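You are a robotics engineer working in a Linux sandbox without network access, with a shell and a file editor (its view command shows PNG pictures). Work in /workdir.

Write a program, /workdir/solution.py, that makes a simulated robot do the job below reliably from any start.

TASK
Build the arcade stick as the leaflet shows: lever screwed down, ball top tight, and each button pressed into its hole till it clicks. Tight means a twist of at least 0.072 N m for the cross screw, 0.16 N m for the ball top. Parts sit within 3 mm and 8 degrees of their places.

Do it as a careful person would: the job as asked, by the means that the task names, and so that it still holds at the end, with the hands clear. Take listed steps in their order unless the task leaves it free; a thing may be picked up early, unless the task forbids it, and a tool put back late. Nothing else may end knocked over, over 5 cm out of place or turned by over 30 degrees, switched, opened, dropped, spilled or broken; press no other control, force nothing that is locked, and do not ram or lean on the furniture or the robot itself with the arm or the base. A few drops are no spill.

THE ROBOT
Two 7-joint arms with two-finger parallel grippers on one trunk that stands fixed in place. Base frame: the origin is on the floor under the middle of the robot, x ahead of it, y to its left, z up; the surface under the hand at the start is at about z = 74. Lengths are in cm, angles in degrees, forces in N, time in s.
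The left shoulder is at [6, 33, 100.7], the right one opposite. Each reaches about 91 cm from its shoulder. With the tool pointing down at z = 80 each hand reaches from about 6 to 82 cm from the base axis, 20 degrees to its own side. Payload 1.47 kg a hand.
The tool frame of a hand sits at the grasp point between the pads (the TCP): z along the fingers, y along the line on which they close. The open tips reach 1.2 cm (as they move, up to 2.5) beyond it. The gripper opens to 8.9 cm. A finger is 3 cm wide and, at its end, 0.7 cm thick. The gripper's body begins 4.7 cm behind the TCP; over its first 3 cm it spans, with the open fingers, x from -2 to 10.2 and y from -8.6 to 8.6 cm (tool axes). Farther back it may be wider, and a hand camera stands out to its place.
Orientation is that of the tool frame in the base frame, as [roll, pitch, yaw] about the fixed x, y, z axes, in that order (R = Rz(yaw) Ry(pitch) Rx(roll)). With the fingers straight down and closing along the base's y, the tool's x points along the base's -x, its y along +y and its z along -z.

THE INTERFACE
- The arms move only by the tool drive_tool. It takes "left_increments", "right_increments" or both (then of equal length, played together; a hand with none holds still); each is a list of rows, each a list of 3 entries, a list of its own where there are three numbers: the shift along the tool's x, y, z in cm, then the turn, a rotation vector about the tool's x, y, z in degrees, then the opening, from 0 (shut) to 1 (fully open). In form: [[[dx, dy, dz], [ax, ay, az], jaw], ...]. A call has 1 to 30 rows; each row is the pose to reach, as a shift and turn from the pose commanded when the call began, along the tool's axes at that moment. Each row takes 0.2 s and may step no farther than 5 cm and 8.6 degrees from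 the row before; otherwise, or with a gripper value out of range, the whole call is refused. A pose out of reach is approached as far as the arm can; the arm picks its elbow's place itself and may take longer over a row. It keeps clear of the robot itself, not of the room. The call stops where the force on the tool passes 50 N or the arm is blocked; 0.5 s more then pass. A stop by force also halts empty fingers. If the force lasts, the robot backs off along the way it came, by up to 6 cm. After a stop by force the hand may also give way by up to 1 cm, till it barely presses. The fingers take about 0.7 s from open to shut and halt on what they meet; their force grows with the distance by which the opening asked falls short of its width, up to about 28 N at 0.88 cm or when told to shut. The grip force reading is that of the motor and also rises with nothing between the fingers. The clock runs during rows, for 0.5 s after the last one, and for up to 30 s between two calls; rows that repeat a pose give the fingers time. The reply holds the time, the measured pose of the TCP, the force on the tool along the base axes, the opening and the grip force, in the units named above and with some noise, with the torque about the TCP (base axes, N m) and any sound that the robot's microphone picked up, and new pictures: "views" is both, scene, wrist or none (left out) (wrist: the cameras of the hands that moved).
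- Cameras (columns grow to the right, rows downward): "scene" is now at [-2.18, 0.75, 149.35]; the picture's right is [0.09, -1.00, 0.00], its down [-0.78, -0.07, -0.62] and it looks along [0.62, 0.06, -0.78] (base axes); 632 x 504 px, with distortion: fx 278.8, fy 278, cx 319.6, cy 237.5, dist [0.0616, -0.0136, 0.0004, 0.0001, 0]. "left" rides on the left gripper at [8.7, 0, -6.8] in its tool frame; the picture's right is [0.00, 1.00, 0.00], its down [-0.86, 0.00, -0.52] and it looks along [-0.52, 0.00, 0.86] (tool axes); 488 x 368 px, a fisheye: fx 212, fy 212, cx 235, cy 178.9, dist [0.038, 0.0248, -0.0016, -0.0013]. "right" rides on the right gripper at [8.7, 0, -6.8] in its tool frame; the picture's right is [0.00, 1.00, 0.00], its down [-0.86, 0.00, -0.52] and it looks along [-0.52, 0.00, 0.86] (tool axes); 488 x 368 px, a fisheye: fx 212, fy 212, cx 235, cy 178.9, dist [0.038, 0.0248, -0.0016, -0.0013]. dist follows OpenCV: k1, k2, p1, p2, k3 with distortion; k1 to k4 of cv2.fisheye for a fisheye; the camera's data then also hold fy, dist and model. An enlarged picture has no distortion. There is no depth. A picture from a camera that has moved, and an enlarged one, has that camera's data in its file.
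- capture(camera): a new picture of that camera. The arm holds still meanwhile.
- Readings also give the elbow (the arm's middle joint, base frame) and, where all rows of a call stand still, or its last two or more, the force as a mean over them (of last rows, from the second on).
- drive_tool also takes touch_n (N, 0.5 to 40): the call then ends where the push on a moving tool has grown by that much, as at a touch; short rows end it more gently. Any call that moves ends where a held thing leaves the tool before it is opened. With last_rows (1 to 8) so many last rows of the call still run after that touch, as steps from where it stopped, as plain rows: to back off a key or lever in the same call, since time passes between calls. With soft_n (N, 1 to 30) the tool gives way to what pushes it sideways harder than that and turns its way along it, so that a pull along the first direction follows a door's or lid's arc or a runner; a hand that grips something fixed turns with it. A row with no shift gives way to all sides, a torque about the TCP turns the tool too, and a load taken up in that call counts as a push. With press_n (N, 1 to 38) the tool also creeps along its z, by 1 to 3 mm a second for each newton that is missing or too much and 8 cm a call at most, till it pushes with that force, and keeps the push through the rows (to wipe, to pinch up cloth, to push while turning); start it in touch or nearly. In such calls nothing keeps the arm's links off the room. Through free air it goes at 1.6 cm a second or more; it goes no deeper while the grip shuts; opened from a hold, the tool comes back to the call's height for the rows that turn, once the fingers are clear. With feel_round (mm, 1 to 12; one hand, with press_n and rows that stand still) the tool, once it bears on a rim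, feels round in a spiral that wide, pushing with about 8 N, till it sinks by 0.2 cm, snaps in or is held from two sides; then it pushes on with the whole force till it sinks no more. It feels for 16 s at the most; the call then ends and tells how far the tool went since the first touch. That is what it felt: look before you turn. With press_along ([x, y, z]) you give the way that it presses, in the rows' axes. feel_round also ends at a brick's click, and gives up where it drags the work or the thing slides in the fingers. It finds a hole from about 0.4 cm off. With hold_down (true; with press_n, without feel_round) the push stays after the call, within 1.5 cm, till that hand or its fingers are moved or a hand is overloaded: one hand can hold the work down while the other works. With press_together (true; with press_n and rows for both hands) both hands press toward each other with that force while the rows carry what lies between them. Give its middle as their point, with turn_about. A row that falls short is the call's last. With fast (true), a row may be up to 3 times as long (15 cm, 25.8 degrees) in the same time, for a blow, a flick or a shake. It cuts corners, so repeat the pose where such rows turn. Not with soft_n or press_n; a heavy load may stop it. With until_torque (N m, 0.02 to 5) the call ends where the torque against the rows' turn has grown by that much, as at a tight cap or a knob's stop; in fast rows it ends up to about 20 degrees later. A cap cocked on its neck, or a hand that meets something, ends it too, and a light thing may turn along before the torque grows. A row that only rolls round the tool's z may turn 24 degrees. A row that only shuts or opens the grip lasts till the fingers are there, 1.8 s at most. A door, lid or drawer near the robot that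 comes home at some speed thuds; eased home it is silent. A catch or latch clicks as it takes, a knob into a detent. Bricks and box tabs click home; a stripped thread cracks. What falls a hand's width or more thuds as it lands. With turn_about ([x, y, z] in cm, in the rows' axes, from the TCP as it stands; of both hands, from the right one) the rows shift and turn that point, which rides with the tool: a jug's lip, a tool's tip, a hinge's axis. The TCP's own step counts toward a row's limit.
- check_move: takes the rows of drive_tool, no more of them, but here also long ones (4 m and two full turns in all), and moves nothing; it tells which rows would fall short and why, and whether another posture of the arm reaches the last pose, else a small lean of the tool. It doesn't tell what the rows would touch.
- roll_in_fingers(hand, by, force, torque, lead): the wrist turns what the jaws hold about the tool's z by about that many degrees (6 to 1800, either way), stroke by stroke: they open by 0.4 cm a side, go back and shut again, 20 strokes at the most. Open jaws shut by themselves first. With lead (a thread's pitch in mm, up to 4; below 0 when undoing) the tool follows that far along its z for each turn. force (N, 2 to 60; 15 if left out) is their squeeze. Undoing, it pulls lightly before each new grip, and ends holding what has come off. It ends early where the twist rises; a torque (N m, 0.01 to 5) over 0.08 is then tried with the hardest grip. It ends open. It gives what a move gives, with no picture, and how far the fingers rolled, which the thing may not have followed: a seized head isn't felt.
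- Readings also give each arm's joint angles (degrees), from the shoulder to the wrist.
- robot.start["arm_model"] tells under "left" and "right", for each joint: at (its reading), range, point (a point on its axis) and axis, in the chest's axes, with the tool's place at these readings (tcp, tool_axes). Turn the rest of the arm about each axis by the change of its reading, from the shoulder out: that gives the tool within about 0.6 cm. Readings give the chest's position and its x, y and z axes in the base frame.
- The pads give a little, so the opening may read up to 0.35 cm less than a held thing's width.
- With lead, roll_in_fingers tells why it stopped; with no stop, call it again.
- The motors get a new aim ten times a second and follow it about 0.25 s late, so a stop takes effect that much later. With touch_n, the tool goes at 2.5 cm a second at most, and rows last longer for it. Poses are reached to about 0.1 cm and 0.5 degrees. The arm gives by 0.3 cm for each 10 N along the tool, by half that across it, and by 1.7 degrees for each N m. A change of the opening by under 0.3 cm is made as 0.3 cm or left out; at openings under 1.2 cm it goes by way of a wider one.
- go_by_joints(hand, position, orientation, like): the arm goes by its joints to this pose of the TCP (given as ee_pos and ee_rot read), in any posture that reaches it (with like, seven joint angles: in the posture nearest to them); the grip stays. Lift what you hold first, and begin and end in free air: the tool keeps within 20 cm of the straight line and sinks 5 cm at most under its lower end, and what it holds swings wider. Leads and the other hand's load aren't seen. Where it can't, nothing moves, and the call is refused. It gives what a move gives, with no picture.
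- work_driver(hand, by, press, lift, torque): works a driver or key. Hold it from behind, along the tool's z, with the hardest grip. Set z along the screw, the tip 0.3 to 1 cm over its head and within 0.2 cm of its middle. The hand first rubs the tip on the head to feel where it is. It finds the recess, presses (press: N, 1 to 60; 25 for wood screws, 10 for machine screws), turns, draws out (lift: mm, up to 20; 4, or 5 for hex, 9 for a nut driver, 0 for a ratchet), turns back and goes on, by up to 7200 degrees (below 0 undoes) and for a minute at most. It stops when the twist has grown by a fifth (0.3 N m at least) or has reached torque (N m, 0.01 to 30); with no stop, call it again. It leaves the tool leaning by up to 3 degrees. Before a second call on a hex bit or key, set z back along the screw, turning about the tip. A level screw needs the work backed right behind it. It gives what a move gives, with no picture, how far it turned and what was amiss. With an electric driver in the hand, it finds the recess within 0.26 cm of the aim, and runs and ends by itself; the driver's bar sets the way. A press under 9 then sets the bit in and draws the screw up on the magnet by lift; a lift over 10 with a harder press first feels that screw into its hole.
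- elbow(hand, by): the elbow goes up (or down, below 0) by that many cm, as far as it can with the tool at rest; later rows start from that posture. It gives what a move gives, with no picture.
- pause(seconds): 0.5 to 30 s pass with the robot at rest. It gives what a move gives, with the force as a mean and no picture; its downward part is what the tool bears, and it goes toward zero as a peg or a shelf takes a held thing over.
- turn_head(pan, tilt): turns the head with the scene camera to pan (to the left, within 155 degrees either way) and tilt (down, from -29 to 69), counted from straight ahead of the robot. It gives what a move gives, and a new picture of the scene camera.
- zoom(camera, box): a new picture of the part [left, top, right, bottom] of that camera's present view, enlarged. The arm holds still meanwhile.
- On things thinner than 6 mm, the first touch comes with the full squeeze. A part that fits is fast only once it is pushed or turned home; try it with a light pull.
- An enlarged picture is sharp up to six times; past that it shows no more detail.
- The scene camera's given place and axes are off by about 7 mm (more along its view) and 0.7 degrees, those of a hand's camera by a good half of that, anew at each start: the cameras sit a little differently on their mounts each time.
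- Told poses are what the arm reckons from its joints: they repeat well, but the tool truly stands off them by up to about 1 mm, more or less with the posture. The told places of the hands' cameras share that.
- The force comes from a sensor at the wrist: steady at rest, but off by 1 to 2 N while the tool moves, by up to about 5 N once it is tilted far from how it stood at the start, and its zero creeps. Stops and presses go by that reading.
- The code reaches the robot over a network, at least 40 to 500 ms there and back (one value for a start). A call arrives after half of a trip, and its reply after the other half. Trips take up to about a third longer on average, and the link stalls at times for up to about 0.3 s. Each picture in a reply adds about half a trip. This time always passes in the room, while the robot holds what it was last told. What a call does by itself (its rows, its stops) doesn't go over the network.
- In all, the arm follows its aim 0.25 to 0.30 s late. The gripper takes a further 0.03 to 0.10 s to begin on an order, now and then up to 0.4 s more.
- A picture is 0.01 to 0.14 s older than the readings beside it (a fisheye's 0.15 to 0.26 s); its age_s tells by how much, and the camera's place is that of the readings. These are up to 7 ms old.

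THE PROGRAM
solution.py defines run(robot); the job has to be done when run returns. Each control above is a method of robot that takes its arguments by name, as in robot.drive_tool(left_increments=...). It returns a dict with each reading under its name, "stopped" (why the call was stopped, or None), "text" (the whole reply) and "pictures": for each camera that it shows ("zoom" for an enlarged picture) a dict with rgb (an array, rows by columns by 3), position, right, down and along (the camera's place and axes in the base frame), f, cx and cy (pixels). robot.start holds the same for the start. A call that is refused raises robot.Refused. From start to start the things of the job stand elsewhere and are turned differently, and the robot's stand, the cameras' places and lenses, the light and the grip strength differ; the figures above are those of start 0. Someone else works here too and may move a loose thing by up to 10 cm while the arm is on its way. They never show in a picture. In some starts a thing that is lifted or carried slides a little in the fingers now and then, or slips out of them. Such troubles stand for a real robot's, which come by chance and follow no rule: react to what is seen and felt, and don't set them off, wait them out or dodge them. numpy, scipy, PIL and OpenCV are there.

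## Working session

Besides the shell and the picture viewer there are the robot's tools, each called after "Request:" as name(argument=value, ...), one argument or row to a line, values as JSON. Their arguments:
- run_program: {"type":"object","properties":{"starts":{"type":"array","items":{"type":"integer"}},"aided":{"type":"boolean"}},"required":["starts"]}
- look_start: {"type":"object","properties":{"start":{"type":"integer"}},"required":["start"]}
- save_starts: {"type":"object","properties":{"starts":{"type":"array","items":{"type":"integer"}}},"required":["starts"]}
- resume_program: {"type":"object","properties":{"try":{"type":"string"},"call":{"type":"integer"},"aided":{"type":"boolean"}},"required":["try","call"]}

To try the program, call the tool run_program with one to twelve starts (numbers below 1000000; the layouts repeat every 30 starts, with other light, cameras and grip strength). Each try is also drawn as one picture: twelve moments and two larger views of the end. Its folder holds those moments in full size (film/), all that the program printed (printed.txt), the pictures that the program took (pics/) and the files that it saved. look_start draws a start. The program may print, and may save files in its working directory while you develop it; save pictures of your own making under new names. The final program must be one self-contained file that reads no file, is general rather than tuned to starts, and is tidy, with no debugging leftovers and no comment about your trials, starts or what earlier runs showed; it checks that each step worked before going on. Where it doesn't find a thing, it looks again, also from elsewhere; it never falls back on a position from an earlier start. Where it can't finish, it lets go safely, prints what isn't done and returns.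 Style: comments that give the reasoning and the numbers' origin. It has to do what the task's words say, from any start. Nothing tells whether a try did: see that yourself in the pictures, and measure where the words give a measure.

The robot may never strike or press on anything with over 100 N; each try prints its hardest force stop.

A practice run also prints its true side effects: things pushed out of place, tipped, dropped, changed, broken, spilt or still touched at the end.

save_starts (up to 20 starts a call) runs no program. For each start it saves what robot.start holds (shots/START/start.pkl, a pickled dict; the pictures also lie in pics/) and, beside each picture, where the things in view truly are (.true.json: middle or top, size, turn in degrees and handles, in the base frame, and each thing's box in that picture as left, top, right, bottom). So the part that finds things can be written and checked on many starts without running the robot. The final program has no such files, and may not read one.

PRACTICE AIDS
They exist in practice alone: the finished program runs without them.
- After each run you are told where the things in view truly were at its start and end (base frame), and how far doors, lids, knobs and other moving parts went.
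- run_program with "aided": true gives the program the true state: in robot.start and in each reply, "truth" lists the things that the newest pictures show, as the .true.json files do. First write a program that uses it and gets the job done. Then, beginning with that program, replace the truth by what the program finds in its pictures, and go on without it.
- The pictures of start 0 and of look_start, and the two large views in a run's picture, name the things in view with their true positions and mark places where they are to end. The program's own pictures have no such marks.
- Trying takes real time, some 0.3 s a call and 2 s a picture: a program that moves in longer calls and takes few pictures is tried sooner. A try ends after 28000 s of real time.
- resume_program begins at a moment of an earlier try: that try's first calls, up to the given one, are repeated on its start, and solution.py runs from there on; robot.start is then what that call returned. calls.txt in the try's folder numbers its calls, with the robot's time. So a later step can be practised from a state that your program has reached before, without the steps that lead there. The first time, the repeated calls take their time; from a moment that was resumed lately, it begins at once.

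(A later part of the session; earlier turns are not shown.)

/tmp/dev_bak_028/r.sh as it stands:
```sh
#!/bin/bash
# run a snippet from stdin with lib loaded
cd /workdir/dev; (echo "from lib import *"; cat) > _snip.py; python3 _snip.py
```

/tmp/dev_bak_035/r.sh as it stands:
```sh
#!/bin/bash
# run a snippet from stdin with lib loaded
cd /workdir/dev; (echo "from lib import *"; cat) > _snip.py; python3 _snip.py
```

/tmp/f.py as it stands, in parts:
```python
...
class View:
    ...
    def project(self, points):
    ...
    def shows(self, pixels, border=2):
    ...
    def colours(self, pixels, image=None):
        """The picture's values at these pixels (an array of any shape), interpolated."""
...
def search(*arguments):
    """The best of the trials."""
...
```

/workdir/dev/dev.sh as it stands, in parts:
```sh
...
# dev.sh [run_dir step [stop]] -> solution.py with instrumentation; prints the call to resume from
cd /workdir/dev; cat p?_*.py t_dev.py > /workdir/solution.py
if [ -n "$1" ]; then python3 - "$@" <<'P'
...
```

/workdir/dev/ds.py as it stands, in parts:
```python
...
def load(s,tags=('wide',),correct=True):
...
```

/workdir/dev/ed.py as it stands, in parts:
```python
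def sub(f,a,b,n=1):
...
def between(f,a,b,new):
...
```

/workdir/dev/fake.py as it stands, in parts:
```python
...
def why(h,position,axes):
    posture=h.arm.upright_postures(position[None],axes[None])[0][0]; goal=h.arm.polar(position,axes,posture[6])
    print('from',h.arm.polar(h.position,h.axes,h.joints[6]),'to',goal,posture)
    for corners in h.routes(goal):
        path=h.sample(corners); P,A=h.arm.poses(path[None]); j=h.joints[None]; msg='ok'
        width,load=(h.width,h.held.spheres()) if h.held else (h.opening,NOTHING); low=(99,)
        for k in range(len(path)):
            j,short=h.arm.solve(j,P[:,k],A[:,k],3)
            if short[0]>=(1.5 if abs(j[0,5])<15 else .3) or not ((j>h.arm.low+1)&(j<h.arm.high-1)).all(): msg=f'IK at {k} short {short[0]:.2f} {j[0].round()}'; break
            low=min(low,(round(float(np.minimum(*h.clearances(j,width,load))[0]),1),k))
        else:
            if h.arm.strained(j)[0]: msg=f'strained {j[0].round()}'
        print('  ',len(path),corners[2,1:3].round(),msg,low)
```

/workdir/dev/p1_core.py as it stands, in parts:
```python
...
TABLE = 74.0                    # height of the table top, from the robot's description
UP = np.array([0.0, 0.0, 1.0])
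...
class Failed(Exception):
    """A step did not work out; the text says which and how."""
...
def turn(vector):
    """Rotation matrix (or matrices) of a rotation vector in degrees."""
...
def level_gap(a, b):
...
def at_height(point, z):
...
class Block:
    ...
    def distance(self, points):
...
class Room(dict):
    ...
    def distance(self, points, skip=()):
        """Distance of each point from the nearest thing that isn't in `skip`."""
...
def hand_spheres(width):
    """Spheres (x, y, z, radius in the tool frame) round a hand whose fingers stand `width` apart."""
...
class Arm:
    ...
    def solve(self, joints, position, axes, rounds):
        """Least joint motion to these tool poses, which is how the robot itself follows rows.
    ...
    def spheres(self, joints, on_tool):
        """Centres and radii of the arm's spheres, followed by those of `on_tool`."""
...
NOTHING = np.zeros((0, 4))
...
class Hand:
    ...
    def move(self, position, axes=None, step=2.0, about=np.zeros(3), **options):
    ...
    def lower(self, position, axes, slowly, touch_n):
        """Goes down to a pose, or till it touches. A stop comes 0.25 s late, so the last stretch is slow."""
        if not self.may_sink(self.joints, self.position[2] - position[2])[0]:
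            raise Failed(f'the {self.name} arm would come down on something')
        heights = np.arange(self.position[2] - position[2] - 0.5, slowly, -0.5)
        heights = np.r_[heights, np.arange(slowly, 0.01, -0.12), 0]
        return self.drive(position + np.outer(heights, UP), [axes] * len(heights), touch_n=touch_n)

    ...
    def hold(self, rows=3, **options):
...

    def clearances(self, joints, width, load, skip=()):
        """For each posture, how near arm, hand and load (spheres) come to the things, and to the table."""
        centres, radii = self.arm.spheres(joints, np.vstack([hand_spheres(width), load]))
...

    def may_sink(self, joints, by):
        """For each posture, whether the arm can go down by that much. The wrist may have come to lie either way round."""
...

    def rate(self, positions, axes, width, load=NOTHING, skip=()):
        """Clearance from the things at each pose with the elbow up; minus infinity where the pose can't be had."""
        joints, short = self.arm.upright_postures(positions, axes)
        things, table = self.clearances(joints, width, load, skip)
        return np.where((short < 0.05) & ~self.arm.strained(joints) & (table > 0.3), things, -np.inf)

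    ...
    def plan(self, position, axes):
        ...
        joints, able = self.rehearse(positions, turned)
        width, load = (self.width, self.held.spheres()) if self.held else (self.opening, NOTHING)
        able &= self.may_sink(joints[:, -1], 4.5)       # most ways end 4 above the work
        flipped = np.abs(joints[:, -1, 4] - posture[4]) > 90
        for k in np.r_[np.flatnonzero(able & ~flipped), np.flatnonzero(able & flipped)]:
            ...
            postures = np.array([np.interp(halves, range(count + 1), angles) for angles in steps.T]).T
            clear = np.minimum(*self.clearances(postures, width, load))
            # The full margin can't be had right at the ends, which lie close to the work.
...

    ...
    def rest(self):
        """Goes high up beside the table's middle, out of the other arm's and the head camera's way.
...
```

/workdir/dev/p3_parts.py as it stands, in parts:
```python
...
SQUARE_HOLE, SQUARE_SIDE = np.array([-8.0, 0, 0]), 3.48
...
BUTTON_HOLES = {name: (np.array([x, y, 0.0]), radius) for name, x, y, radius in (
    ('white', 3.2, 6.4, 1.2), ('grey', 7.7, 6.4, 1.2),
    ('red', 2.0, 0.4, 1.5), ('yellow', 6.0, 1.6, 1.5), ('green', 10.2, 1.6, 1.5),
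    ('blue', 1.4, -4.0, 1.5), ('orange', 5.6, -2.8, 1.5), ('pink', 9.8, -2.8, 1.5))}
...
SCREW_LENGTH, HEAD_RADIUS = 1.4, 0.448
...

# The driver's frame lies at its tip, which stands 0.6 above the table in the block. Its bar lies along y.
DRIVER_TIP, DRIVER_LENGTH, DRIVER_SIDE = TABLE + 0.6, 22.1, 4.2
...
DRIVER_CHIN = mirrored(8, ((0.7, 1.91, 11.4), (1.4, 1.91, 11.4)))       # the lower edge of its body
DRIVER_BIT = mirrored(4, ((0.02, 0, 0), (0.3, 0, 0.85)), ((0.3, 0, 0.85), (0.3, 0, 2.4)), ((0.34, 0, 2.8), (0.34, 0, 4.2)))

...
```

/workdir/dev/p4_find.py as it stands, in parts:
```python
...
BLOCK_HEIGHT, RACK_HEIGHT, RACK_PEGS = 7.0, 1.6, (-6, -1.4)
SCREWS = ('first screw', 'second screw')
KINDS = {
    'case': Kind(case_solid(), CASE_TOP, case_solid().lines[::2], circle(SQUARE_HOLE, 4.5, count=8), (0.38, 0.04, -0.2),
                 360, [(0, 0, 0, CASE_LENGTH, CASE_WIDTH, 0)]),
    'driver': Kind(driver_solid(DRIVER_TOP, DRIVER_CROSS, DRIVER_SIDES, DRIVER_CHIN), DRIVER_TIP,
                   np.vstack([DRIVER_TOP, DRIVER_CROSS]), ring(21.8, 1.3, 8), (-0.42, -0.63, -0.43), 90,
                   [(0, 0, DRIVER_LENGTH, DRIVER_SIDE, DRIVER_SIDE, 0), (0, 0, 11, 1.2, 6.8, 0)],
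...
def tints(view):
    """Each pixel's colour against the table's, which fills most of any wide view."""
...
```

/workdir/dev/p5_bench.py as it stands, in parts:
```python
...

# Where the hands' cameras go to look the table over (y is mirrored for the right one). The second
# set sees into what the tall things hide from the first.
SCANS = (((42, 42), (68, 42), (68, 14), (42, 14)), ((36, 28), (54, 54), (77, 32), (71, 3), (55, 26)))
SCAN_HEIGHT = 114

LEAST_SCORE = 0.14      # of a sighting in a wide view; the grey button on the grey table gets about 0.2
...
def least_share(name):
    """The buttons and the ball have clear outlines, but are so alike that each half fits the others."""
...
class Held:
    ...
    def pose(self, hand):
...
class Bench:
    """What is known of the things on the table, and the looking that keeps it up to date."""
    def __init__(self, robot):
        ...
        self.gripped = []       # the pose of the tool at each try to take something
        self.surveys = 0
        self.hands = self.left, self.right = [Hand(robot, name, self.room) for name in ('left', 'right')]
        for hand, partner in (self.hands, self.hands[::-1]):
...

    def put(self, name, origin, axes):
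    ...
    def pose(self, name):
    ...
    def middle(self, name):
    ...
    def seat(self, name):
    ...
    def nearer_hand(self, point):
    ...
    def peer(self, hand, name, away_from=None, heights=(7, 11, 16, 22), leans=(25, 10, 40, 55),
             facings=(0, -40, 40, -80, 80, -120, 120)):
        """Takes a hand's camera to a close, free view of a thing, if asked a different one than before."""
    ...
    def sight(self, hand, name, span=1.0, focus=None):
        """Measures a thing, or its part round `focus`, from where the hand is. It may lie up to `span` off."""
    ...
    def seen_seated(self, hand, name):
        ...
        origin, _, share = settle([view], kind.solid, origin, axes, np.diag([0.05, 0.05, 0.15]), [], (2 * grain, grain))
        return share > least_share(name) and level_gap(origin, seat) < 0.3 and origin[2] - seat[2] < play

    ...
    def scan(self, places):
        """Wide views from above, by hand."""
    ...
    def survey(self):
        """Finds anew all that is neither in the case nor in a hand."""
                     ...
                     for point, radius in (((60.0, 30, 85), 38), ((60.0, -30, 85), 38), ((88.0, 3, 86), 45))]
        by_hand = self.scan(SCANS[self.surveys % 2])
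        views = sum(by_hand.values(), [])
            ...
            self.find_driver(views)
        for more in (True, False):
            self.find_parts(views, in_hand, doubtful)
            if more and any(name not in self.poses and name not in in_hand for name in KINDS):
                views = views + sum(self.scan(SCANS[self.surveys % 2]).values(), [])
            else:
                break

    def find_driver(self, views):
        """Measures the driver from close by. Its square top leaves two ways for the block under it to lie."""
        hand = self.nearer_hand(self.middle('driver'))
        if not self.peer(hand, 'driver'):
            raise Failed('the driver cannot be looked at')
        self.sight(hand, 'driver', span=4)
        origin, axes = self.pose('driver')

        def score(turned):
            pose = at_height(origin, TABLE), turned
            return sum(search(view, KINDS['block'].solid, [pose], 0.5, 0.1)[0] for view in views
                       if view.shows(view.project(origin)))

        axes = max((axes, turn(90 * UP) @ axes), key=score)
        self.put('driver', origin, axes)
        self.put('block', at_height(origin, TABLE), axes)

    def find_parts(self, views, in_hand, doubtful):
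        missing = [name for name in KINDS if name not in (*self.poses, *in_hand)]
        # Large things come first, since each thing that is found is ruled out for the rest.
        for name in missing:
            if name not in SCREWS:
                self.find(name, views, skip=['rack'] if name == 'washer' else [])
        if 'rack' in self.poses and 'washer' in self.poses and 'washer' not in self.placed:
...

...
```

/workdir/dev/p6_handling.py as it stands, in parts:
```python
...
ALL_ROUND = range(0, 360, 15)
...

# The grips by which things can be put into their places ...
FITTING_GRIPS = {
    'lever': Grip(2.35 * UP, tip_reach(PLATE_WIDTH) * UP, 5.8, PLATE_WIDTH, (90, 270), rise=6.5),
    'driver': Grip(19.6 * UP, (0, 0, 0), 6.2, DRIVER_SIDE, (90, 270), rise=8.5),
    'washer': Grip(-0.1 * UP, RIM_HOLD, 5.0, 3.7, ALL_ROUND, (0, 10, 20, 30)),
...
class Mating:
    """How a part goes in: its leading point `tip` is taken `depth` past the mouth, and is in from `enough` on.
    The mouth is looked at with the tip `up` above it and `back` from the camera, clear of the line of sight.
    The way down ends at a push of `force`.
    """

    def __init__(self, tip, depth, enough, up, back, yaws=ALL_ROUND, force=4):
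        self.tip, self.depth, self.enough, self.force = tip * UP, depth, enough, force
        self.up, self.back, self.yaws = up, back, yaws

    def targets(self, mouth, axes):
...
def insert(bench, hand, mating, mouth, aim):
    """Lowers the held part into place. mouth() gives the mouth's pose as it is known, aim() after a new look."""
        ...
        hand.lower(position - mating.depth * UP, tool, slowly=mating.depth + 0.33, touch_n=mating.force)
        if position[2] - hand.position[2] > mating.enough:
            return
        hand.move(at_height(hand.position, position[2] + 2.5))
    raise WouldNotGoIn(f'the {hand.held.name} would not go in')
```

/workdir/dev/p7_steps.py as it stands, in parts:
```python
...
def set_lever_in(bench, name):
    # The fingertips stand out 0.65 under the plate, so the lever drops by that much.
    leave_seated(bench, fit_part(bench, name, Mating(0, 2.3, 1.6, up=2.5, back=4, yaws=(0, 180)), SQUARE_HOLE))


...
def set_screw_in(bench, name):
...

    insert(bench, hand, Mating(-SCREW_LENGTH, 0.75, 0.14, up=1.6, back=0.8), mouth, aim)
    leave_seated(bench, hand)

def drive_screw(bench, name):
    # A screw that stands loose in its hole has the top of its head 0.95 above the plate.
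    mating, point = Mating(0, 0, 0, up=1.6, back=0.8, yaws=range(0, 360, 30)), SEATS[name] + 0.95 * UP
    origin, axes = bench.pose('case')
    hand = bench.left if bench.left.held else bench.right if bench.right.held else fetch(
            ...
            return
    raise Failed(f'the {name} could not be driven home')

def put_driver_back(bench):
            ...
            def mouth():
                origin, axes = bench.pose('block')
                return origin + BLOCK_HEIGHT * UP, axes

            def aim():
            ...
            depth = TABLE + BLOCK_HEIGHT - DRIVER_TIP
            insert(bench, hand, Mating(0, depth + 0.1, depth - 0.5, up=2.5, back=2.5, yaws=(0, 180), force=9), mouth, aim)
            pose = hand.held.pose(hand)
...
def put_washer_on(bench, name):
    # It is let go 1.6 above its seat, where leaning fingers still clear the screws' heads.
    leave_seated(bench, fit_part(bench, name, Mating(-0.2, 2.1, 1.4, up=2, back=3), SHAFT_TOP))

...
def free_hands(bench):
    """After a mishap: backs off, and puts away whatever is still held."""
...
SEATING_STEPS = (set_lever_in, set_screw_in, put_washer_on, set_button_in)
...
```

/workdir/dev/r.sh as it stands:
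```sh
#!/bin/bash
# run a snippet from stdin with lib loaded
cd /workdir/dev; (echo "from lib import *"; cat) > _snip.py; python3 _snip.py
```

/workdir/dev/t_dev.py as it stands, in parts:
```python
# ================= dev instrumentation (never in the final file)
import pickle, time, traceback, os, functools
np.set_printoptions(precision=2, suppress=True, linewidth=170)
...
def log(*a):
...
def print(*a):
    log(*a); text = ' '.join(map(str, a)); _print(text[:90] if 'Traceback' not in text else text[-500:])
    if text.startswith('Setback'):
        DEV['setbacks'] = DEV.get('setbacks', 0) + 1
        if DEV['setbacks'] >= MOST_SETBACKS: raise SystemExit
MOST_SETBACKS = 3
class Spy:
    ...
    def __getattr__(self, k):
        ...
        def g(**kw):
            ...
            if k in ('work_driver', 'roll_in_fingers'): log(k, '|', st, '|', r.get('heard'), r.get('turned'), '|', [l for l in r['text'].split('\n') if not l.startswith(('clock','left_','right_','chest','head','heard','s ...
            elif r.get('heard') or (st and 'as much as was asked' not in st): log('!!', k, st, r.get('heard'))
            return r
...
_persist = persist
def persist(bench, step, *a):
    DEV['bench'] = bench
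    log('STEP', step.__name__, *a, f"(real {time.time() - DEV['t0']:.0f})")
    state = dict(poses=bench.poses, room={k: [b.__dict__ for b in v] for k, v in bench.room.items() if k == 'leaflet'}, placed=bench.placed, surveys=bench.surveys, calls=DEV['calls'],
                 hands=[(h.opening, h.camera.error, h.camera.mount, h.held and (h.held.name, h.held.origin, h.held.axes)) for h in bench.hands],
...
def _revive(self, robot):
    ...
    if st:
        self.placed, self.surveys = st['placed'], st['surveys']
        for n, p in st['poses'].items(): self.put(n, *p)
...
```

```bash
cd /workdir/dev; cp -r . /tmp/dev_bak_037; python3 - <<'E'
from ed import *
# D
sub('p1_core.py', """        if not self.may_sink(self.joints, self.position[2] - position[2])[0]:
            raise Failed""", """        # The wrist may have come to lie either way round, so the links are checked as they really stand.
        if np.min(self.clearances(self.arm.solve(self.joints, position, axes, 8)[0], NOTHING)) < -0.3:
            raise Failed""")
between('p1_core.py', "    def clearances(", "    def rate(", '''    def clearances(self, joints, on_tool, skip=()):
        """For each posture, how near the arm and the spheres on its tool come to the things, and to the table."""
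        centres, radii = self.arm.spheres(joints, on_tool)
        body = np.linalg.norm((centres - self.partner.arm.shoulder)[..., :2], axis=2) - 10      # the other arm's upper part
        return (np.minimum(self.room.distance(centres, skip), body) - radii).min(1), (centres[..., 2] - TABLE - radii).min(1)

''')
sub('p1_core.py', "self.clearances(joints, width, load, skip)", "self.clearances(joints, np.vstack([hand_spheres(width), load]), skip)")
sub('p1_core.py', """        width, load = (self.width, self.held.spheres()) if self.held else (self.opening, NOTHING)
        able &= self.may_sink(joints[:, -1], 4.5)       # most ways end 4 above the work
""", """        on_tool = np.vstack([hand_spheres(self.width), self.held.spheres()]) if self.held else hand_spheres(self.opening)
        able &= self.clearances(joints[:, -1], NOTHING)[1] > 4.5       # most ways end 4 above the work
""")
sub('p1_core.py', "self.clearances(postures, width, load)", "self.clearances(postures, on_tool)")
sub('fake.py', "h.clearances(j,width,load)", "h.clearances(j,np.vstack([hand_spheres(width),load]))")
# C
between('p5_bench.py', "# Where the hands' cameras go", "SCAN_HEIGHT", """# Where the hands' cameras go to look the table over (y is mirrored for the right one). The second
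# set sees into what the tall things hide from the first; it is added when something has gone amiss.
FIRST_SCAN = ((42, 42), (68, 42), (68, 14), (42, 14))
SECOND_SCAN = ((36, 28), (54, 54), (77, 32), (71, 3), (55, 26))
""")
sub('p5_bench.py', "by_hand = self.scan(SCANS[self.surveys % 2])", "by_hand = self.scan(FIRST_SCAN + SECOND_SCAN if self.surveys else FIRST_SCAN)")
between('p5_bench.py', "        for more in (True, False):", "    def find_driver", """        self.find_parts(views, in_hand, doubtful)
        if self.surveys == 1 and any(name not in self.poses for name in KINDS):
            self.find_parts(views + sum(self.scan(SECOND_SCAN).values(), []), in_hand, doubtful)

""")
# A
sub('p5_bench.py', "        return share > least_share(name) and level_gap(origin, seat) < 0.3 and origin[2] - seat[2] < play",
"""        least = 0.55 if name in SCREWS else least_share(name)       # a screw that leans in its hole still gets 0.4
        return share > least and level_gap(origin, seat) < 0.3 and origin[2] - seat[2] < play""")
sub('p7_steps.py', "    insert(bench, hand, Mating(-SCREW_LENGTH, 0.75, 0.14, up=1.6, back=0.8), mouth, aim)",
"""    # Let go before its tip is through the plate and well into the case, it would topple.
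    insert(bench, hand, Mating(-SCREW_LENGTH, 0.75, 0.5, up=1.6, back=0.8), mouth, aim)""")
sub('p7_steps.py', """def drive_screw(bench, name):
""", """def drive_screw(bench, name):
    if name not in bench.placed:
        set_screw_in(bench, name)
""")
sub('p7_steps.py', "    raise Failed(f'the {name} could not be driven home')", """    bench.placed.remove(name)       # the bit may have flicked it out, so it has to be looked for
    raise Failed(f'the {name} could not be driven home')""")
# B
sub('p6_handling.py', """    The way down ends at a push of `force`.
""", """    The way down ends at a push of `force`. A part that sits firmly in the fingers can then `feel` its way in.
""")
sub('p6_handling.py', """yaws=ALL_ROUND, force=4):
        self.tip, self.depth, self.enough, self.force = tip * UP, depth, enough, force
        self.up, self.back, self.yaws = up, back, yaws
""", """yaws=ALL_ROUND, force=4, feel=False):
        self.tip, self.depth, self.enough, self.force = tip * UP, depth, enough, force
        self.up, self.back, self.yaws, self.feel = up, back, yaws, feel
""")
between('p6_handling.py', "        if position[2] - hand.position[2] > mating.enough:", "        hand.move(at_height(hand.position, position[2] + 2.5))", """        for _ in range(2 * mating.feel):        # twice, for the washer has a shoulder to pass on the shaft
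            if -0.5 < position[2] - hand.position[2] <= mating.enough:
                hand.hold(press_n=5, feel_round=4, press_along=(-UP @ hand.axes).tolist())
        if position[2] - hand.position[2] > mating.depth + 0.2:     # the fingers have come down on something
            hand.move(at_height(hand.position, position[2] - mating.depth), step=0.5)
        if position[2] - hand.position[2] > mating.enough:
            return
""")
sub('p7_steps.py', "Mating(0, 2.3, 1.6, up=2.5, back=4, yaws=(0, 180)), SQUARE_HOLE))", "mating, SQUARE_HOLE))")
sub('p7_steps.py', "so the lever drops by that much.\n", "so the lever drops by that much.\n    mating = Mating(0, 2.3, 1.6, up=2.5, back=4, yaws=(0, 180), feel=True)\n")
sub('p7_steps.py', "Mating(-0.2, 2.1, 1.4, up=2, back=3)", "Mating(-0.2, 2.1, 1.4, up=2, back=3, feel=True)")
E
grep -n SCANS *.py; sed -n '/^def free_hands/,$p' p7_steps.py | head -5; python3 dev/sum.py 035 2>/dev/null || python3 sum.py 035
```

```text
def free_hands(bench):
    """After a mishap: backs off, and puts away whatever is still held."""
    for hand in bench.hands:
        if hand.position[2] < 100:
            hand.shift(4 * UP, touch_n=10)
035_start130 [722 1312s] END real 1388 
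   [720 1308s] The arcade stick is built.
035_start135 [803 1799s] END real 2084 set_lever_in:leverx4 drive_screw:secondx5 
   [497 1021s] Setback: the second screw could not be driven home. drive_screw:secondx6 
   [664 1452s] Setback: the second screw could not be driven home. drive_screw:secondx5 
   [803 1799s] Setback: the driver does not sit in the fingers as it should.
035_start138 [744 1226s] END real 1371 put_washer_on:washerx4 
   [742 1221s] The arcade stick is built.
035_start139 [759 1276s] END real 1403 set_lever_in:leverx8 put_washer_on:washerx4 
   [757 1271s] The arcade stick is built.
035_start140 [753 1426s] END real 1475 put_washer_on:washerx4 set_button_in:greyx4 set_button_in:bluex4 
   [750 1418s] The arcade stick is built.
035_start141 [770 1364s] END real 1430 
   [181 298s] Setback: the first screw is not where it was. 
   [767 1358s] The arcade stick is built.
035_start142 [770 1343s] END real 1397 
   [768 1338s] The arcade stick is built.
035_start143 [687 1173s] END real 1146 set_lever_in:leverx12 
   [291 424s] Setback: the lever would not go in. 
   [351 513s]  survey ['case MISSING', 'red MISSING', 'ball MISSING', 'first screw MISSING', 'second screw MISSING'] 
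   [351 513s] Setback: the case is nowhere to be seen. 
   [687 1173s] Setback: the left arm would come down on something.
```

```bash
cd /workdir; grep 'held driver' runs/035_start135/log.txt | cut -c1-190; python3 dev/sum.py 035 q | tail -1
```

```text
[419 653s]  held driver #44 q 0.82 hold [ 0.06  0.01 -0.03] z [-0.02  0.   -1.  ] err [ 0.07 -0.03  0.09] tilt 0.7/0 tip [ 0.13 -0.12  0.1 ] yaw 0.6
[433 687s]  held driver #47 q 0.94 hold [0.04 0.03 0.08] z [-0.02  0.   -1.  ] err [0.04 0.01 0.02] tilt 0.2/0 tip [ 0.11 -0.12  0.02] yaw 0.1
[447 770s]  held driver #50 q 0.93 hold [0.03 0.05 0.07] z [-0.02  0.   -1.  ] err [-0.02 -0.06 -0.02] tilt 0.3/0 tip [ 0.07 -0.13 -0.02] yaw 0.6
[461 852s]  held driver #53 q 0.93 hold [-0.01  0.08  0.12] z [-0.01  0.   -1.  ] err [-0.02 -0.01 -0.02] tilt 0.3/0 tip [ 0.05 -0.17 -0.02] yaw 0.2
[475 907s]  held driver #56 q 0.94 hold [0.03 0.04 0.07] z [-0.02  0.   -1.  ] err [-0.01 -0.04 -0.09] tilt 0.5/1 tip [ 0.11 -0.12 -0.09] yaw 0.5
[489 988s]  held driver #59 q 0.96 hold [0.04 0.06 0.05] z [-0.02  0.   -1.  ] err [ 0.02 -0.07 -0.03] tilt 0.4/0 tip [ 0.06 -0.16 -0.03] yaw 0.6
[503 1027s]  held driver #62 q 0.97 hold [-0.    0.05  0.05] z [-0.02  0.   -1.  ] err [-0.04 -0.05 -0.01] tilt 0.5/1 tip [ 0.06 -0.06 -0.01] yaw 0.1
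[600 1178s]  held driver #69 q 0.72 hold [-0.01  0.01  0.14] z [-0.02 -0.   -1.  ] err [ 0.05  0.03 -0.  ] tilt 1.9/1 tip [ 0.08 -0.15 -0.1 ] yaw 0.3
[614 1215s]  held driver #72 q 0.58 hold [-0.02 -0.    0.33] z [-0.01  0.01 -1.  ] err [-0.02  0.02 -0.28] tilt 1.0/1 tip [ 0.04  0.16 -0.28] yaw -0.0
[628 1296s]  held driver #75 q 0.58 hold [0.01 0.05 0.6 ] z [-0.01  0.01 -1.  ] err [ 0.02  0.07 -0.21] tilt 0.3/0 tip [-0.01  0.15 -0.21] yaw 0.5
[642 1331s]  held driver #78 q 0.58 hold [0.03 0.05 0.62] z [-0.    0.01 -1.  ] err [-0.03  0.04 -0.28] tilt 0.4/0 tip [-0.    0.23 -0.28] yaw -0.4
[656 1374s]  held driver #81 q 0.58 hold [0.03 0.05 0.55] z [ 0.    0.01 -1.  ] err [ 0.05  0.01 -0.24] tilt 1.4/2 tip [-0.03  0.29 -0.23] yaw 0.2
[670 1458s]  held driver #84 q 0.58 hold [0.08 0.03 0.48] z [ 0.01  0.01 -1.  ] err [-0.01 -0.01 -0.13] tilt 0.4/1 tip [-0.2   0.24 -0.13] yaw -0.5
[761 1597s]  held driver #91 q 0.52 hold [0.09 0.03 0.25] z [-0.01 -0.   -1.  ] err [ 0.    0.02 -0.26] tilt 0.6/1 tip [ 0.01  0.3  -0.26] yaw -0.3
[775 1681s]  held driver #94 q 0.70 hold [ 0.09 -0.    0.03] z [-0.03 -0.01 -1.  ] err [ 0.05 -0.05 -0.04] tilt 1.2/1 tip [ 0.12 -0.16 -0.03] yaw 0.2
[789 1718s]  held driver #97 q 0.41 hold [ 0.13 -0.19  0.27] z [ 0.   -0.01 -1.  ] err [ 0.12  0.13 -0.31] tilt 1.7/1 tip [-0.02  0.41 -0.31] yaw -0.1
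[803 1799s]  held driver #100 q 0.28 hold [ 0.13 -0.19  0.27] z [ 0.   -0.01 -1.  ] err [-0.08  0.42 -2.17] tilt 3.3/2 tip [-0.9   1.44 -2.15] yaw -0.5
held ball: n6 [0.91 0.93 0.95] med 0.95 | held button: n62 [0.73 0.84 0.84] med 0.91 | held driver: n38 [0.28 0.41 0.52] med 0.93 | held lever: n31 [0.7  0.71 0.71] med 0.76 | held screw: n32 [0.44 0.69 0.7 ] med 0.77 | held washer: n16 [0.83 0.86 0.91] med 0.94 | inspect ball: n12 [0.88 0.9  0.9 ] med 0.95 | inspect button: n14 [0.34 0.39 0.85] med 0.90 | inspect screw: n30 [0.31 0.38 0.39] med 0.48 | seat ball: n6 [0.92 0.94 0.94] med 0.94 | seat button: n48 [0.85 0.89 0.89] med 0.97 | seat lever: n8 [0.71 0.71 0.74] med 0.77 | seat screw: n16 [0.42 0.72 0.72] med 0.76 | seat washer: n7 [0.59 0.61 0.61] med 0.64 | sight ball: n42 [0.83 0.83 0.83] med 0.96 | sight block: n9 [0.98 1.   1.  ] med 1.00 | sight button: n52 [0.85 0.85 0.86] med 0.94 | sight case: n181 [0.87 0.88 0.89] med 0.99 | sight driver: n23 [0.54 0.58 0.61] med 0.76 | sight lever: n11 [0.75 0.77 0.8 ] med 0.88 | sight screw: n27 [0.   0.37 0.4 ] med 0.66 | sight washer: n7 [0.93 0.93 0.95] med 0.95 | 
```

```bash
cd /workdir/runs/035_start135; ls m0{61,62,68,69,71,72,96,97,99}_* m100_*; python3 /workdir/dev/mont.py /tmp/a.png 5 380 m061_* m068_* m071_* m096_* m099_* m062_* m069_* m072_* m097_* m100_* && echo ok; grep -n -A1 'held driver #\(69\|72\|94\|97\)' log.txt | cut -c1-200; grep work_driver log.txt | cut -c1-330
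```

```text
m061_held_driver.jpg
m062_held_driver.jpg
m068_held_driver.jpg
m069_held_driver.jpg
m071_held_driver.jpg
m072_held_driver.jpg
m096_held_driver.jpg
m097_held_driver.jpg
m099_held_driver.jpg
m100_held_driver.jpg
ok
110:[600 1178s]  held driver #69 q 0.72 hold [-0.01  0.01  0.14] z [-0.02 -0.   -1.  ] err [ 0.05  0.03 -0.  ] tilt 1.9/1 tip [ 0.08 -0.15 -0.1 ] yaw 0.3
111-[604 1180s]  sight l case #70 q 1.00 err [-0.05 -0.   -0.08] tilt 0.0/0 yaw 0.4
--
113:[614 1215s]  held driver #72 q 0.58 hold [-0.02 -0.    0.33] z [-0.01  0.01 -1.  ] err [-0.02  0.02 -0.28] tilt 1.0/1 tip [ 0.04  0.16 -0.28] yaw -0.0
114-[618 1218s]  sight l case #73 q 1.00 err [-0.03 -0.01 -0.15] tilt 0.0/0 yaw 0.5
--
138:[775 1681s]  held driver #94 q 0.70 hold [ 0.09 -0.    0.03] z [-0.03 -0.01 -1.  ] err [ 0.05 -0.05 -0.04] tilt 1.2/1 tip [ 0.12 -0.16 -0.03] yaw 0.2
139-[779 1683s]  sight l case #95 q 0.99 err [-0.08  0.05 -0.14] tilt 0.0/0 yaw 0.0
--
141:[789 1718s]  held driver #97 q 0.41 hold [ 0.13 -0.19  0.27] z [ 0.   -0.01 -1.  ] err [ 0.12  0.13 -0.31] tilt 1.7/1 tip [-0.02  0.41 -0.31] yaw -0.1
142-[793 1721s]  sight l case #98 q 1.00 err [-0.01  0.01 -0.16] tilt 0.0/0 yaw -0.5
[426 681s] work_driver | the twist has grown | click 0.0 | []
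[440 765s] work_driver | the bit has found no recess | None 0.0 | []
[454 848s] work_driver | the bit has found no recess | None 0.0 | []
[468 902s] work_driver | the bit climbs out: the screw is home, or wants a harder push | None 0.0 | []
[482 984s] work_driver | the bit has found no recess | None 0.0 | []
[496 1020s] work_driver | the bit climbs out: the screw is home, or wants a harder push | None 0.0 | []
[607 1210s] work_driver | the bit climbs out: the screw is home, or wants a harder push | None 0.0 | []
[621 1291s] work_driver | the bit has found no recess | None 0.0 | []
[635 1326s] work_driver | the bit climbs out: the screw is home, or wants a harder push | None 0.0 | []
[649 1369s] work_driver | it turns freely and follows no thread | None 0.0 | []
[663 1451s] work_driver | the bit has found no recess | None 0.0 | []
[768 1676s] work_driver | the bit has found no recess | None 0.0 | []
[782 1712s] work_driver | the bit climbs out: the screw is home, or wants a harder push | None 0.0 | []
[796 1794s] work_driver | the bit has found no recess | None 0.0 | []
```

View /tmp/a.png

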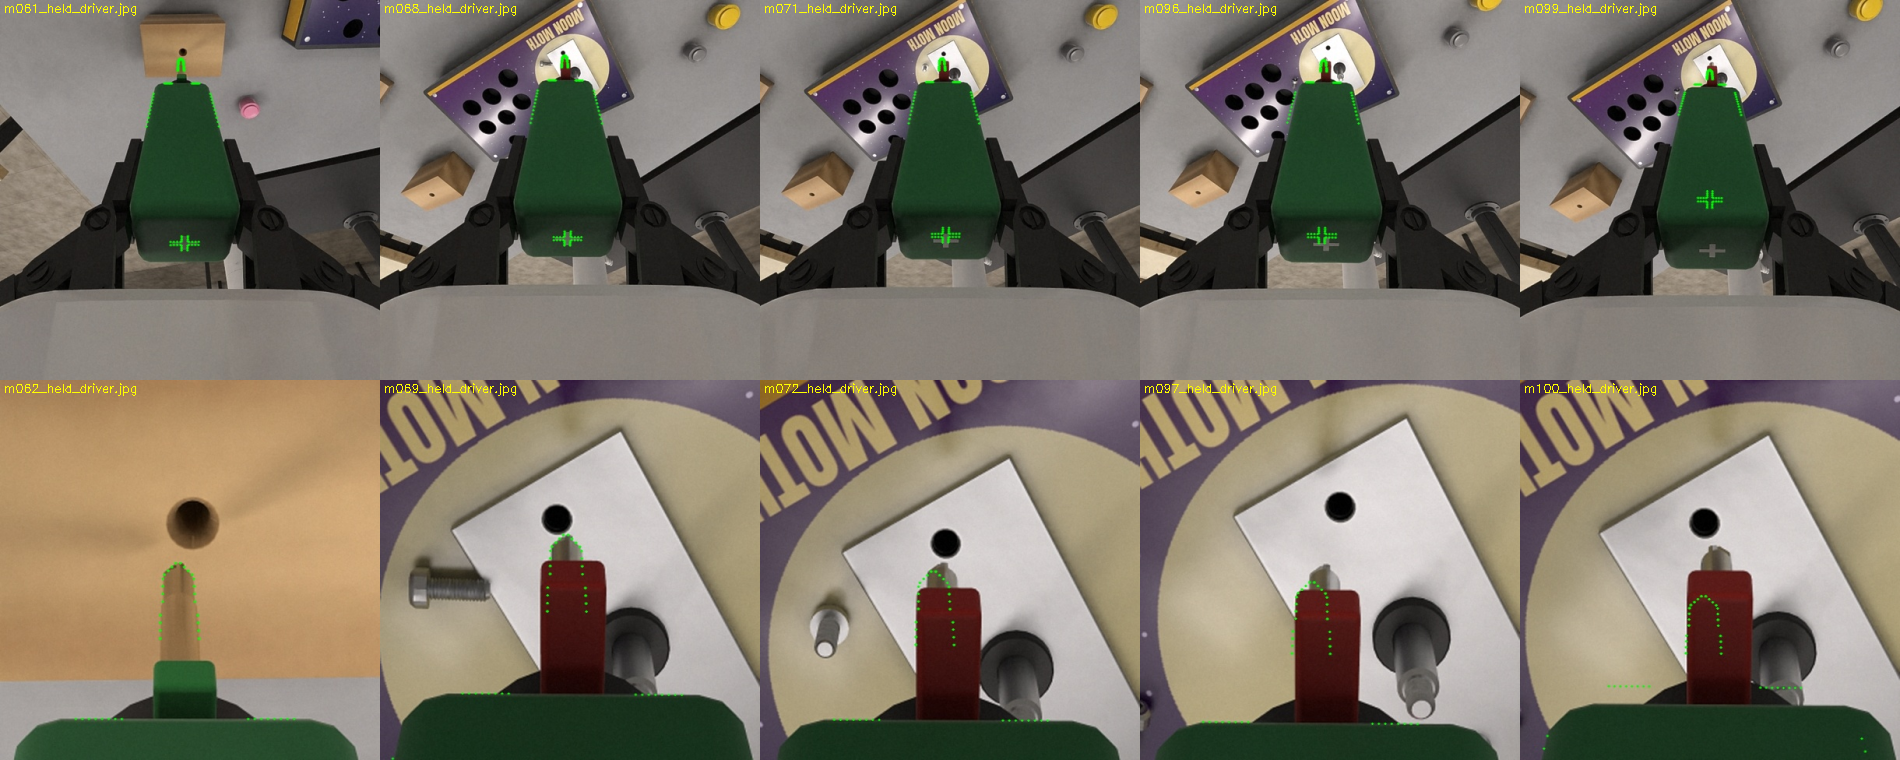

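```bash
cd /workdir; python3 - <<'E'
import glob,json,pickle
ys=[]
for d in sorted(glob.glob('shots/*'),key=lambda s:int(s.split('/')[1])):
    for f in glob.glob(d+'/pics/*scene*.true.json')+glob.glob(d+'/*scene*.true.json'):
        t=json.load(open(f)); t=t['things'] if isinstance(t,dict) else t
        for x in t:
            if x['name']=='electric cross screwdriver': ys.append((int(d.split('/')[1]),round(x['yaw']),[round(c) for c in x['centre'][:2]]))
print(ys)
for d in sorted(glob.glob('runs/035*')):
    vs=sorted(glob.glob(d+'/v*.pkl')); out=[]
    for v in (vs[0],vs[-1]):
        T=pickle.load(open(v,'rb'))[4]; out.append(T.get('electric cross screwdriver',{}).get('yaw'))
    print(d,out)
E
cat dev/ds.py; ls runs | grep -E '^02[34]' | tr '\n' ' '
```

```text
[(0, -76, [51, 39]), (1, -122, [46, 41]), (2, -75, [49, 43]), (3, -120, [55, 33]), (4, -63, [46, 20]), (5, -116, [57, 29]), (6, -108, [47, 25]), (7, -77, [56, 29]), (8, -71, [55, 23]), (9, -57, [57, 36]), (10, -105, [51, 35]), (11, -61, [54, 32]), (12, -83, [50, 33]), (13, -72, [54, 30]), (14, -80, [56, 40]), (15, -108, [54, 32]), (16, -117, [57, 36]), (17, -116, [65, 38]), (18, -63, [44, 36]), (19, -99, [58, 35]), (20, -65, [54, 32]), (21, -57, [56, 30]), (22, -82, [57, 36]), (23, -67, [59, 36]), (24, -101, [46, 41]), (25, -67, [45, 30]), (26, -96, [53, 40]), (27, -117, [47, 31]), (28, -88, [64, 27]), (29, -82, [56, 37])]
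runs/035_start130 [-105.0, -105.0]
runs/035_start135 [-108.0, 39.0]
runs/035_start138 [-63.0, -63.0]
runs/035_start139 [-99.0, -100.0]
runs/035_start140 [-65.0, -65.0]
runs/035_start141 [-57.0, -57.0]
runs/035_start142 [-82.0, -82.0]
runs/035_start143 [-67.0, -67.0]
from lib import *
STARTS=list(range(30,48))
def load(s,tags=('wide',),correct=True):
    D,T,SC,ERR=pickle.load(open(glob.glob(f'/workdir/runs/02[34]_start{s}/data.pkl')[0],'rb'))
    out=[]
    for t,h,d in D:
        if t in tags:
            v=mkview(d); v.hand=h; v.tag=t
            v.correct(ERR[h][1] if h and correct else np.zeros(6))
            if s==31 and h and correct: v.correct(np.array({'right':[-0.32,0.19,-0.41,0.51,-0.02,-0.23],'left':[-0.09,-0.02,-0.31,0.27,0.18,0.4]}[h]))
            out.append(v)
    return out,T,SC,ERR
NAMES={'case':'arcade stick case','block':'tool block','rack':'screw holder','washer':'dust washer','lever':'joystick lever','ball':'ball top',**{n:n+' push button' for n in BUTTON_HOLES}}
def leaflet_blocks_truth(T):
    l=T.get('arcade stick leaflet',dict(centre=[98,8,87],yaw=-90)); A=turn(l['yaw']*UP); o=at_height(l['centre'],74)-9.65*A[:,1]
    return [Block(o+A[:,1]*(13.5*k/6+20)/2,74+26.5*(k+1)/6,42,20-13.5*k/6,l['yaw']) for k in range(6)]
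def truth(T,n):
    if n=='block': return T['electric cross screwdriver']
    if n=='rack' and 'screw holder' not in T:
        w=T['dust washer']; return dict(centre=np.array(w['centre'])+1.4*heading(w['yaw']),yaw=w['yaw'])
    return T[NAMES[n]]
023_start30 023_start31 023_start32 023_start33 023_start34 023_start35 024_start36 024_start37 024_start38 024_start39 024_start40 024_start41 024_start42 024_start43 024_start44 024_start45 024_start46 024_start47 
```

```bash
cd /workdir/dev; cat lib.py | head -30; ./r.sh <<'E'
import ds
for s in ds.STARTS:
    views,T,SC,ERR=ds.load(s)
    d=T['electric cross screwdriver']; o=at_height(d['centre'],DRIVER_TIP); A=turn(d['yaw']*UP)
    out=[]
    for side in (1,-1):
        end=o+A@[0,side*2.9,10.6]
        r=[round(float(v.colours(v.project(end)[None,None],tints(v))[0,0,1]),2) for v in views if v.shows(v.project(end))]
        out.append(r)
    print(s,out)
E
```

```text
import pickle, sys, glob, os
_src=''.join(open('/workdir/dev/'+f).read() for f in sorted(os.listdir('/workdir/dev')) if f[0]=='p' and f[1].isdigit() and f.endswith('.py'))
exec(compile(_src,'parts','exec'))
from mont import mont
np.set_printoptions(precision=3,suppress=True,linewidth=170)
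def draw(view,outline,seen=None,im=None,col=(0,255,0)):
    im=np.ascontiguousarray(view.rgb.astype(np.uint8)[:,:,::-1]) if im is None else im
    u=view.project(outline[:,0] if outline.ndim==3 else outline)
    for k,p in enumerate(u):
        if np.abs(p).max()<5000 and (seen is None or seen[k]): cv2.circle(im,tuple(np.round(p*16).astype(int)),12,col,-1,cv2.LINE_AA,4)
    return im
def loadview(f):
    d,*rest=pickle.load(open(f,'rb')); return (mkview(d),*rest)
def mkview(d):
    v=View.__new__(View); v.floor=0; v.__dict__.update(d); v.rgb=v.rgb.astype(np.float32); v.load=d.get('load',NOTHING); return v
def bgr(v): return np.ascontiguousarray(np.clip(v.rgb,0,255).astype(np.uint8)[:,:,::-1])
def grid(ims,cols,h,out):
    ims=[cv2.resize(i,(round(i.shape[1]*h/i.shape[0]),h),interpolation=cv2.INTER_AREA) for i in ims]
    w=max(i.shape[1] for i in ims); rows=-(-len(ims)//cols); o=np.zeros((rows*h,cols*w,3),np.uint8)
    for k,i in enumerate(ims): o[k//cols*h:k//cols*h+h,k%cols*w:k%cols*w+i.shape[1]]=i
    cv2.imwrite(out,o)
30 [[-0.73, 0.2], [0.96]]
31 [[-0.61], [0.81]]
32 [[-0.63, 0.19], [0.9]]
33 [[-0.74, 0.18, 0.14], [1.0]]
34 [[-0.59], [0.88]]
35 [[0.19, 0.15], [0.99, 0.62]]
36 [[0.18], [0.95, 0.48]]
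37 [[0.17, 0.15], [0.98]]
38 [[0.16, 0.17], [1.1]]
39 [[0.01, 0.21, 0.07], [1.04, -0.64]]
40 [[-0.7, 0.18], [0.93]]
41 [[-0.52, 0.16, 0.05], [0.29]]
42 [[0.02], [0.88]]
43 [[-0.7, 0.18, 0.15], [0.98]]
44 [[-0.69, 0.2], [0.97, -0.59]]
45 [[0.18, 0.15], [1.13]]
46 [[-0.69, 0.17, 0.14], [1.0, -0.0]]
47 [[0.21], [-0.65]]
```

```bash
cd /workdir/dev; ./r.sh <<'E'
import ds
for s in ds.STARTS:
    views,T,SC,ERR=ds.load(s)
    d=T['electric cross screwdriver']; o=at_height(d['centre'],DRIVER_TIP); A=turn(d['yaw']*UP)
    out=[]
    for side in (1,-1):
        ends=o+np.array([[0,side*y,z] for y in (2.6,2.9,3.2) for z in (9.9,10.5)])@A.T
        r=[int((v.colours(v.project(ends)[None],tints(v))[0,:,1]>0.6).sum()) for v in views if v.shows(v.project(ends)).all()]
        out.append(r)
    print(s,out,end=' | ')
E
```

```text
30 [[0, 0], [4]] | 31 [[0], [4]] | 32 [[0, 0], [4]] | 33 [[0, 0, 0], [5]] | 34 [[0], [4]] | 35 [[0, 0], [5, 2]] | 36 [[0], [4, 2]] | 37 [[0, 0], [4]] | 38 [[0, 0], [3]] | 39 [[0, 0, 0], [4, 0]] | 40 [[0, 0], [5]] | 41 [[0, 0], [2]] | 42 [[0], [4]] | 43 [[0, 0], [4]] | 44 [[0, 0], [5, 0]] | 45 [[0, 0], [4]] | 46 [[0, 0, 0], [5, 0]] | 47 [[0], [0]] | 
```

```bash
cd /workdir/dev; python3 - <<'E'
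from ed import *
between('p5_bench.py', "    def find_driver(", "    def find_parts(", '''    def find_driver(self, views):
        """Measures the driver from close by. Its top is square, so the block and the bar have to tell how it is turned."""
        hand = self.nearer_hand(self.middle('driver'))
        if not self.peer(hand, 'driver'):
            raise Failed('the driver cannot be looked at')
        self.sight(hand, 'driver', span=4)
        origin, axes = self.pose('driver')
        views = [view for view in views if view.shows(view.project(origin))]

        def block_score(turned):
            return sum(search(view, KINDS['block'].solid, [(at_height(origin, TABLE), turned)], 0.5, 0.1)[0] for view in views)

        def bar_score(turned):      # if no red end shows, it is taken the way that suits the arm
            reds = [view.colours(view.project(origin + DRIVER_RED_END @ turned.T)[None], tints(view))[..., 1] > 0.6 for view in views]
            return np.sum(reds), turned[:, 1] @ (origin - hand.arm.shoulder)

        axes = max((axes, turn(90 * UP) @ axes), key=block_score)
        axes = max((axes, turn(180 * UP) @ axes), key=bar_score)
        self.put('driver', origin, axes)
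        self.put('block', at_height(origin, TABLE), axes)
        self.green_side = axes[:, 1]

''')
sub('p5_bench.py', "        self.surveys = 0\n", "        self.green_side = None  # where the green end of the driver's bar pointed when it stood in its block\n        self.surveys = 0\n")
sub('p3_parts.py', "# The driver's frame lies at its tip, which stands 0.6 above the table in the block. Its bar lies along y.",
 "# The driver's frame lies at its tip, which stands 0.6 above the table in the block. The green end of its bar\n# points along y; pushed in, it sets the driver to drive in.")
sub('p3_parts.py', "DRIVER_BIT = ", "DRIVER_RED_END = np.array([(0, -y, z) for y in (2.6, 2.9, 3.2) for z in (9.9, 10.5)])\nDRIVER_BIT = ")
sub('p6_handling.py', "(90, 270), rise=8.5),", "(90, 270), rise=8.5, costs=np.array([0, 3])),")
sub('p6_handling.py', "# The grips by which things can be put into their places ...", "# The grips by which things can be put into their places (the red end of the driver's bar would hide its bit) ...")
sub('p7_steps.py', "                return origin + BLOCK_HEIGHT * UP, axes\n", "                return origin + BLOCK_HEIGHT * UP, axes if axes[:, 1] @ bench.green_side > 0 else turn(180 * UP) @ axes\n")
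sub('p7_steps.py', "back=2.5, yaws=(0, 180), force=9)", "back=2.5, yaws=(0,), force=9)")
between('p7_steps.py', "def persist(", None, '''def mishaps(bench):
    """What a step can end in. A fit that has nothing to go on raises a ValueError."""
    return Failed, ValueError, bench.robot.Refused


def persist(bench, step, *arguments):
    """Does a step. After a mishap it frees the hands, looks the table over again and starts the step anew."""
    mishap = None
    for _ in range(6):
        try:
            if mishap:
                try:
                    free_hands(bench)
                except Failed:
                    bench.survey()
                    free_hands(bench)
                if step != Bench.survey:
                    bench.survey()
            if step in SEATING_STEPS and arguments[0] in bench.placed:
                return None     # it has fallen right into its place
            return step(bench, *arguments)
        except mishaps(bench) as failure:
            mishap = failure
            print(f'Setback: {mishap}.')
    raise mishap


def run(robot):
    bench = Bench(robot)
    steps = [('find the parts', Bench.survey), ('bring the case within reach', bring_case_within_reach),
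             ('set the lever in', set_lever_in, 'lever')]
    steps += [(f'set the {name} in', set_screw_in, name) for name in SCREWS]
    steps += [(f'drive the {name}', drive_screw, name) for name in SCREWS]
    steps += [('put the driver back', put_driver_back), ('put the washer on', put_washer_on, 'washer'),
              ('screw the ball top on', screw_ball_on, 'ball')]
    for name in BUTTON_HOLES:
        steps += [(f'set the {name} button in', set_button_in, name), (f'press the {name} button home', press_button, name)]
    try:
        while steps:
            persist(bench, *steps[0][1:])
            steps.pop(0)
        print('The arcade stick is built.')
    except mishaps(bench):
        print('Not done: ' + '; '.join(step[0] for step in steps) + '.')
        try:
            free_hands(bench)
        except mishaps(bench) as failure:
            print(f'Still in the hand: {failure}.')
    for hand in bench.hands:
        with contextlib.suppress(Failed):
            hand.rest()
''')
# dev: keep green side over resume; log ValueErrors in full; feel stops are normal
sub('t_dev.py', "surveys=bench.surveys, calls", "surveys=bench.surveys, green=bench.green_side, calls")
sub('t_dev.py', "self.placed, self.surveys = st['placed'], st['surveys']", "self.placed, self.surveys, self.green_side = st['placed'], st['surveys'], st.get('green', np.array([1., 0, 0]))")
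sub('t_dev.py', "    if text.startswith('Setback'):\n", "    if text.startswith('Setback'):\n        if sys.exc_info()[0] not in (None, Failed): log(traceback.format_exc())\n")
sub('t_dev.py', "import pickle, time,", "import sys, pickle, time,")
sub('t_dev.py', "            elif r.get('heard') or", "            elif 'feel_round' in kw: log('  feel', [l for l in r['text'].split('\\n') if 'first touch' in l], str(st)[28:70])\n            elif r.get('heard') or")
sub('t_dev.py', "MOST_SETBACKS = 3", "MOST_SETBACKS = 4")
E
./dev.sh; grep -n "hand.set_opening(5)" -B8 -A5 p7_steps.py | head -30
```

```text
built
261-def screw_ball_on(bench, name):
262-    hand = grip_ball_on_shaft(bench)
263-    bench.forget(name)
264-    for _ in range(4):
265-        # 0.16 N m are asked for; the rest covers the error of the wrist's sensor.
266-        reply = hand.read(bench.robot.roll_in_fingers(hand=hand.name, by=1800, force=15, torque=0.25, lead=1.0))
267-        if 'twist' in str(reply['stopped']):
268-            break
269:    hand.set_opening(5)
270-    hand.shift(4.5 * UP)
271-    if 'twist' not in str(reply['stopped']) or not bench.confirm(hand, name):
272-        raise Failed('the ball top did not screw down')
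273-
274-
```

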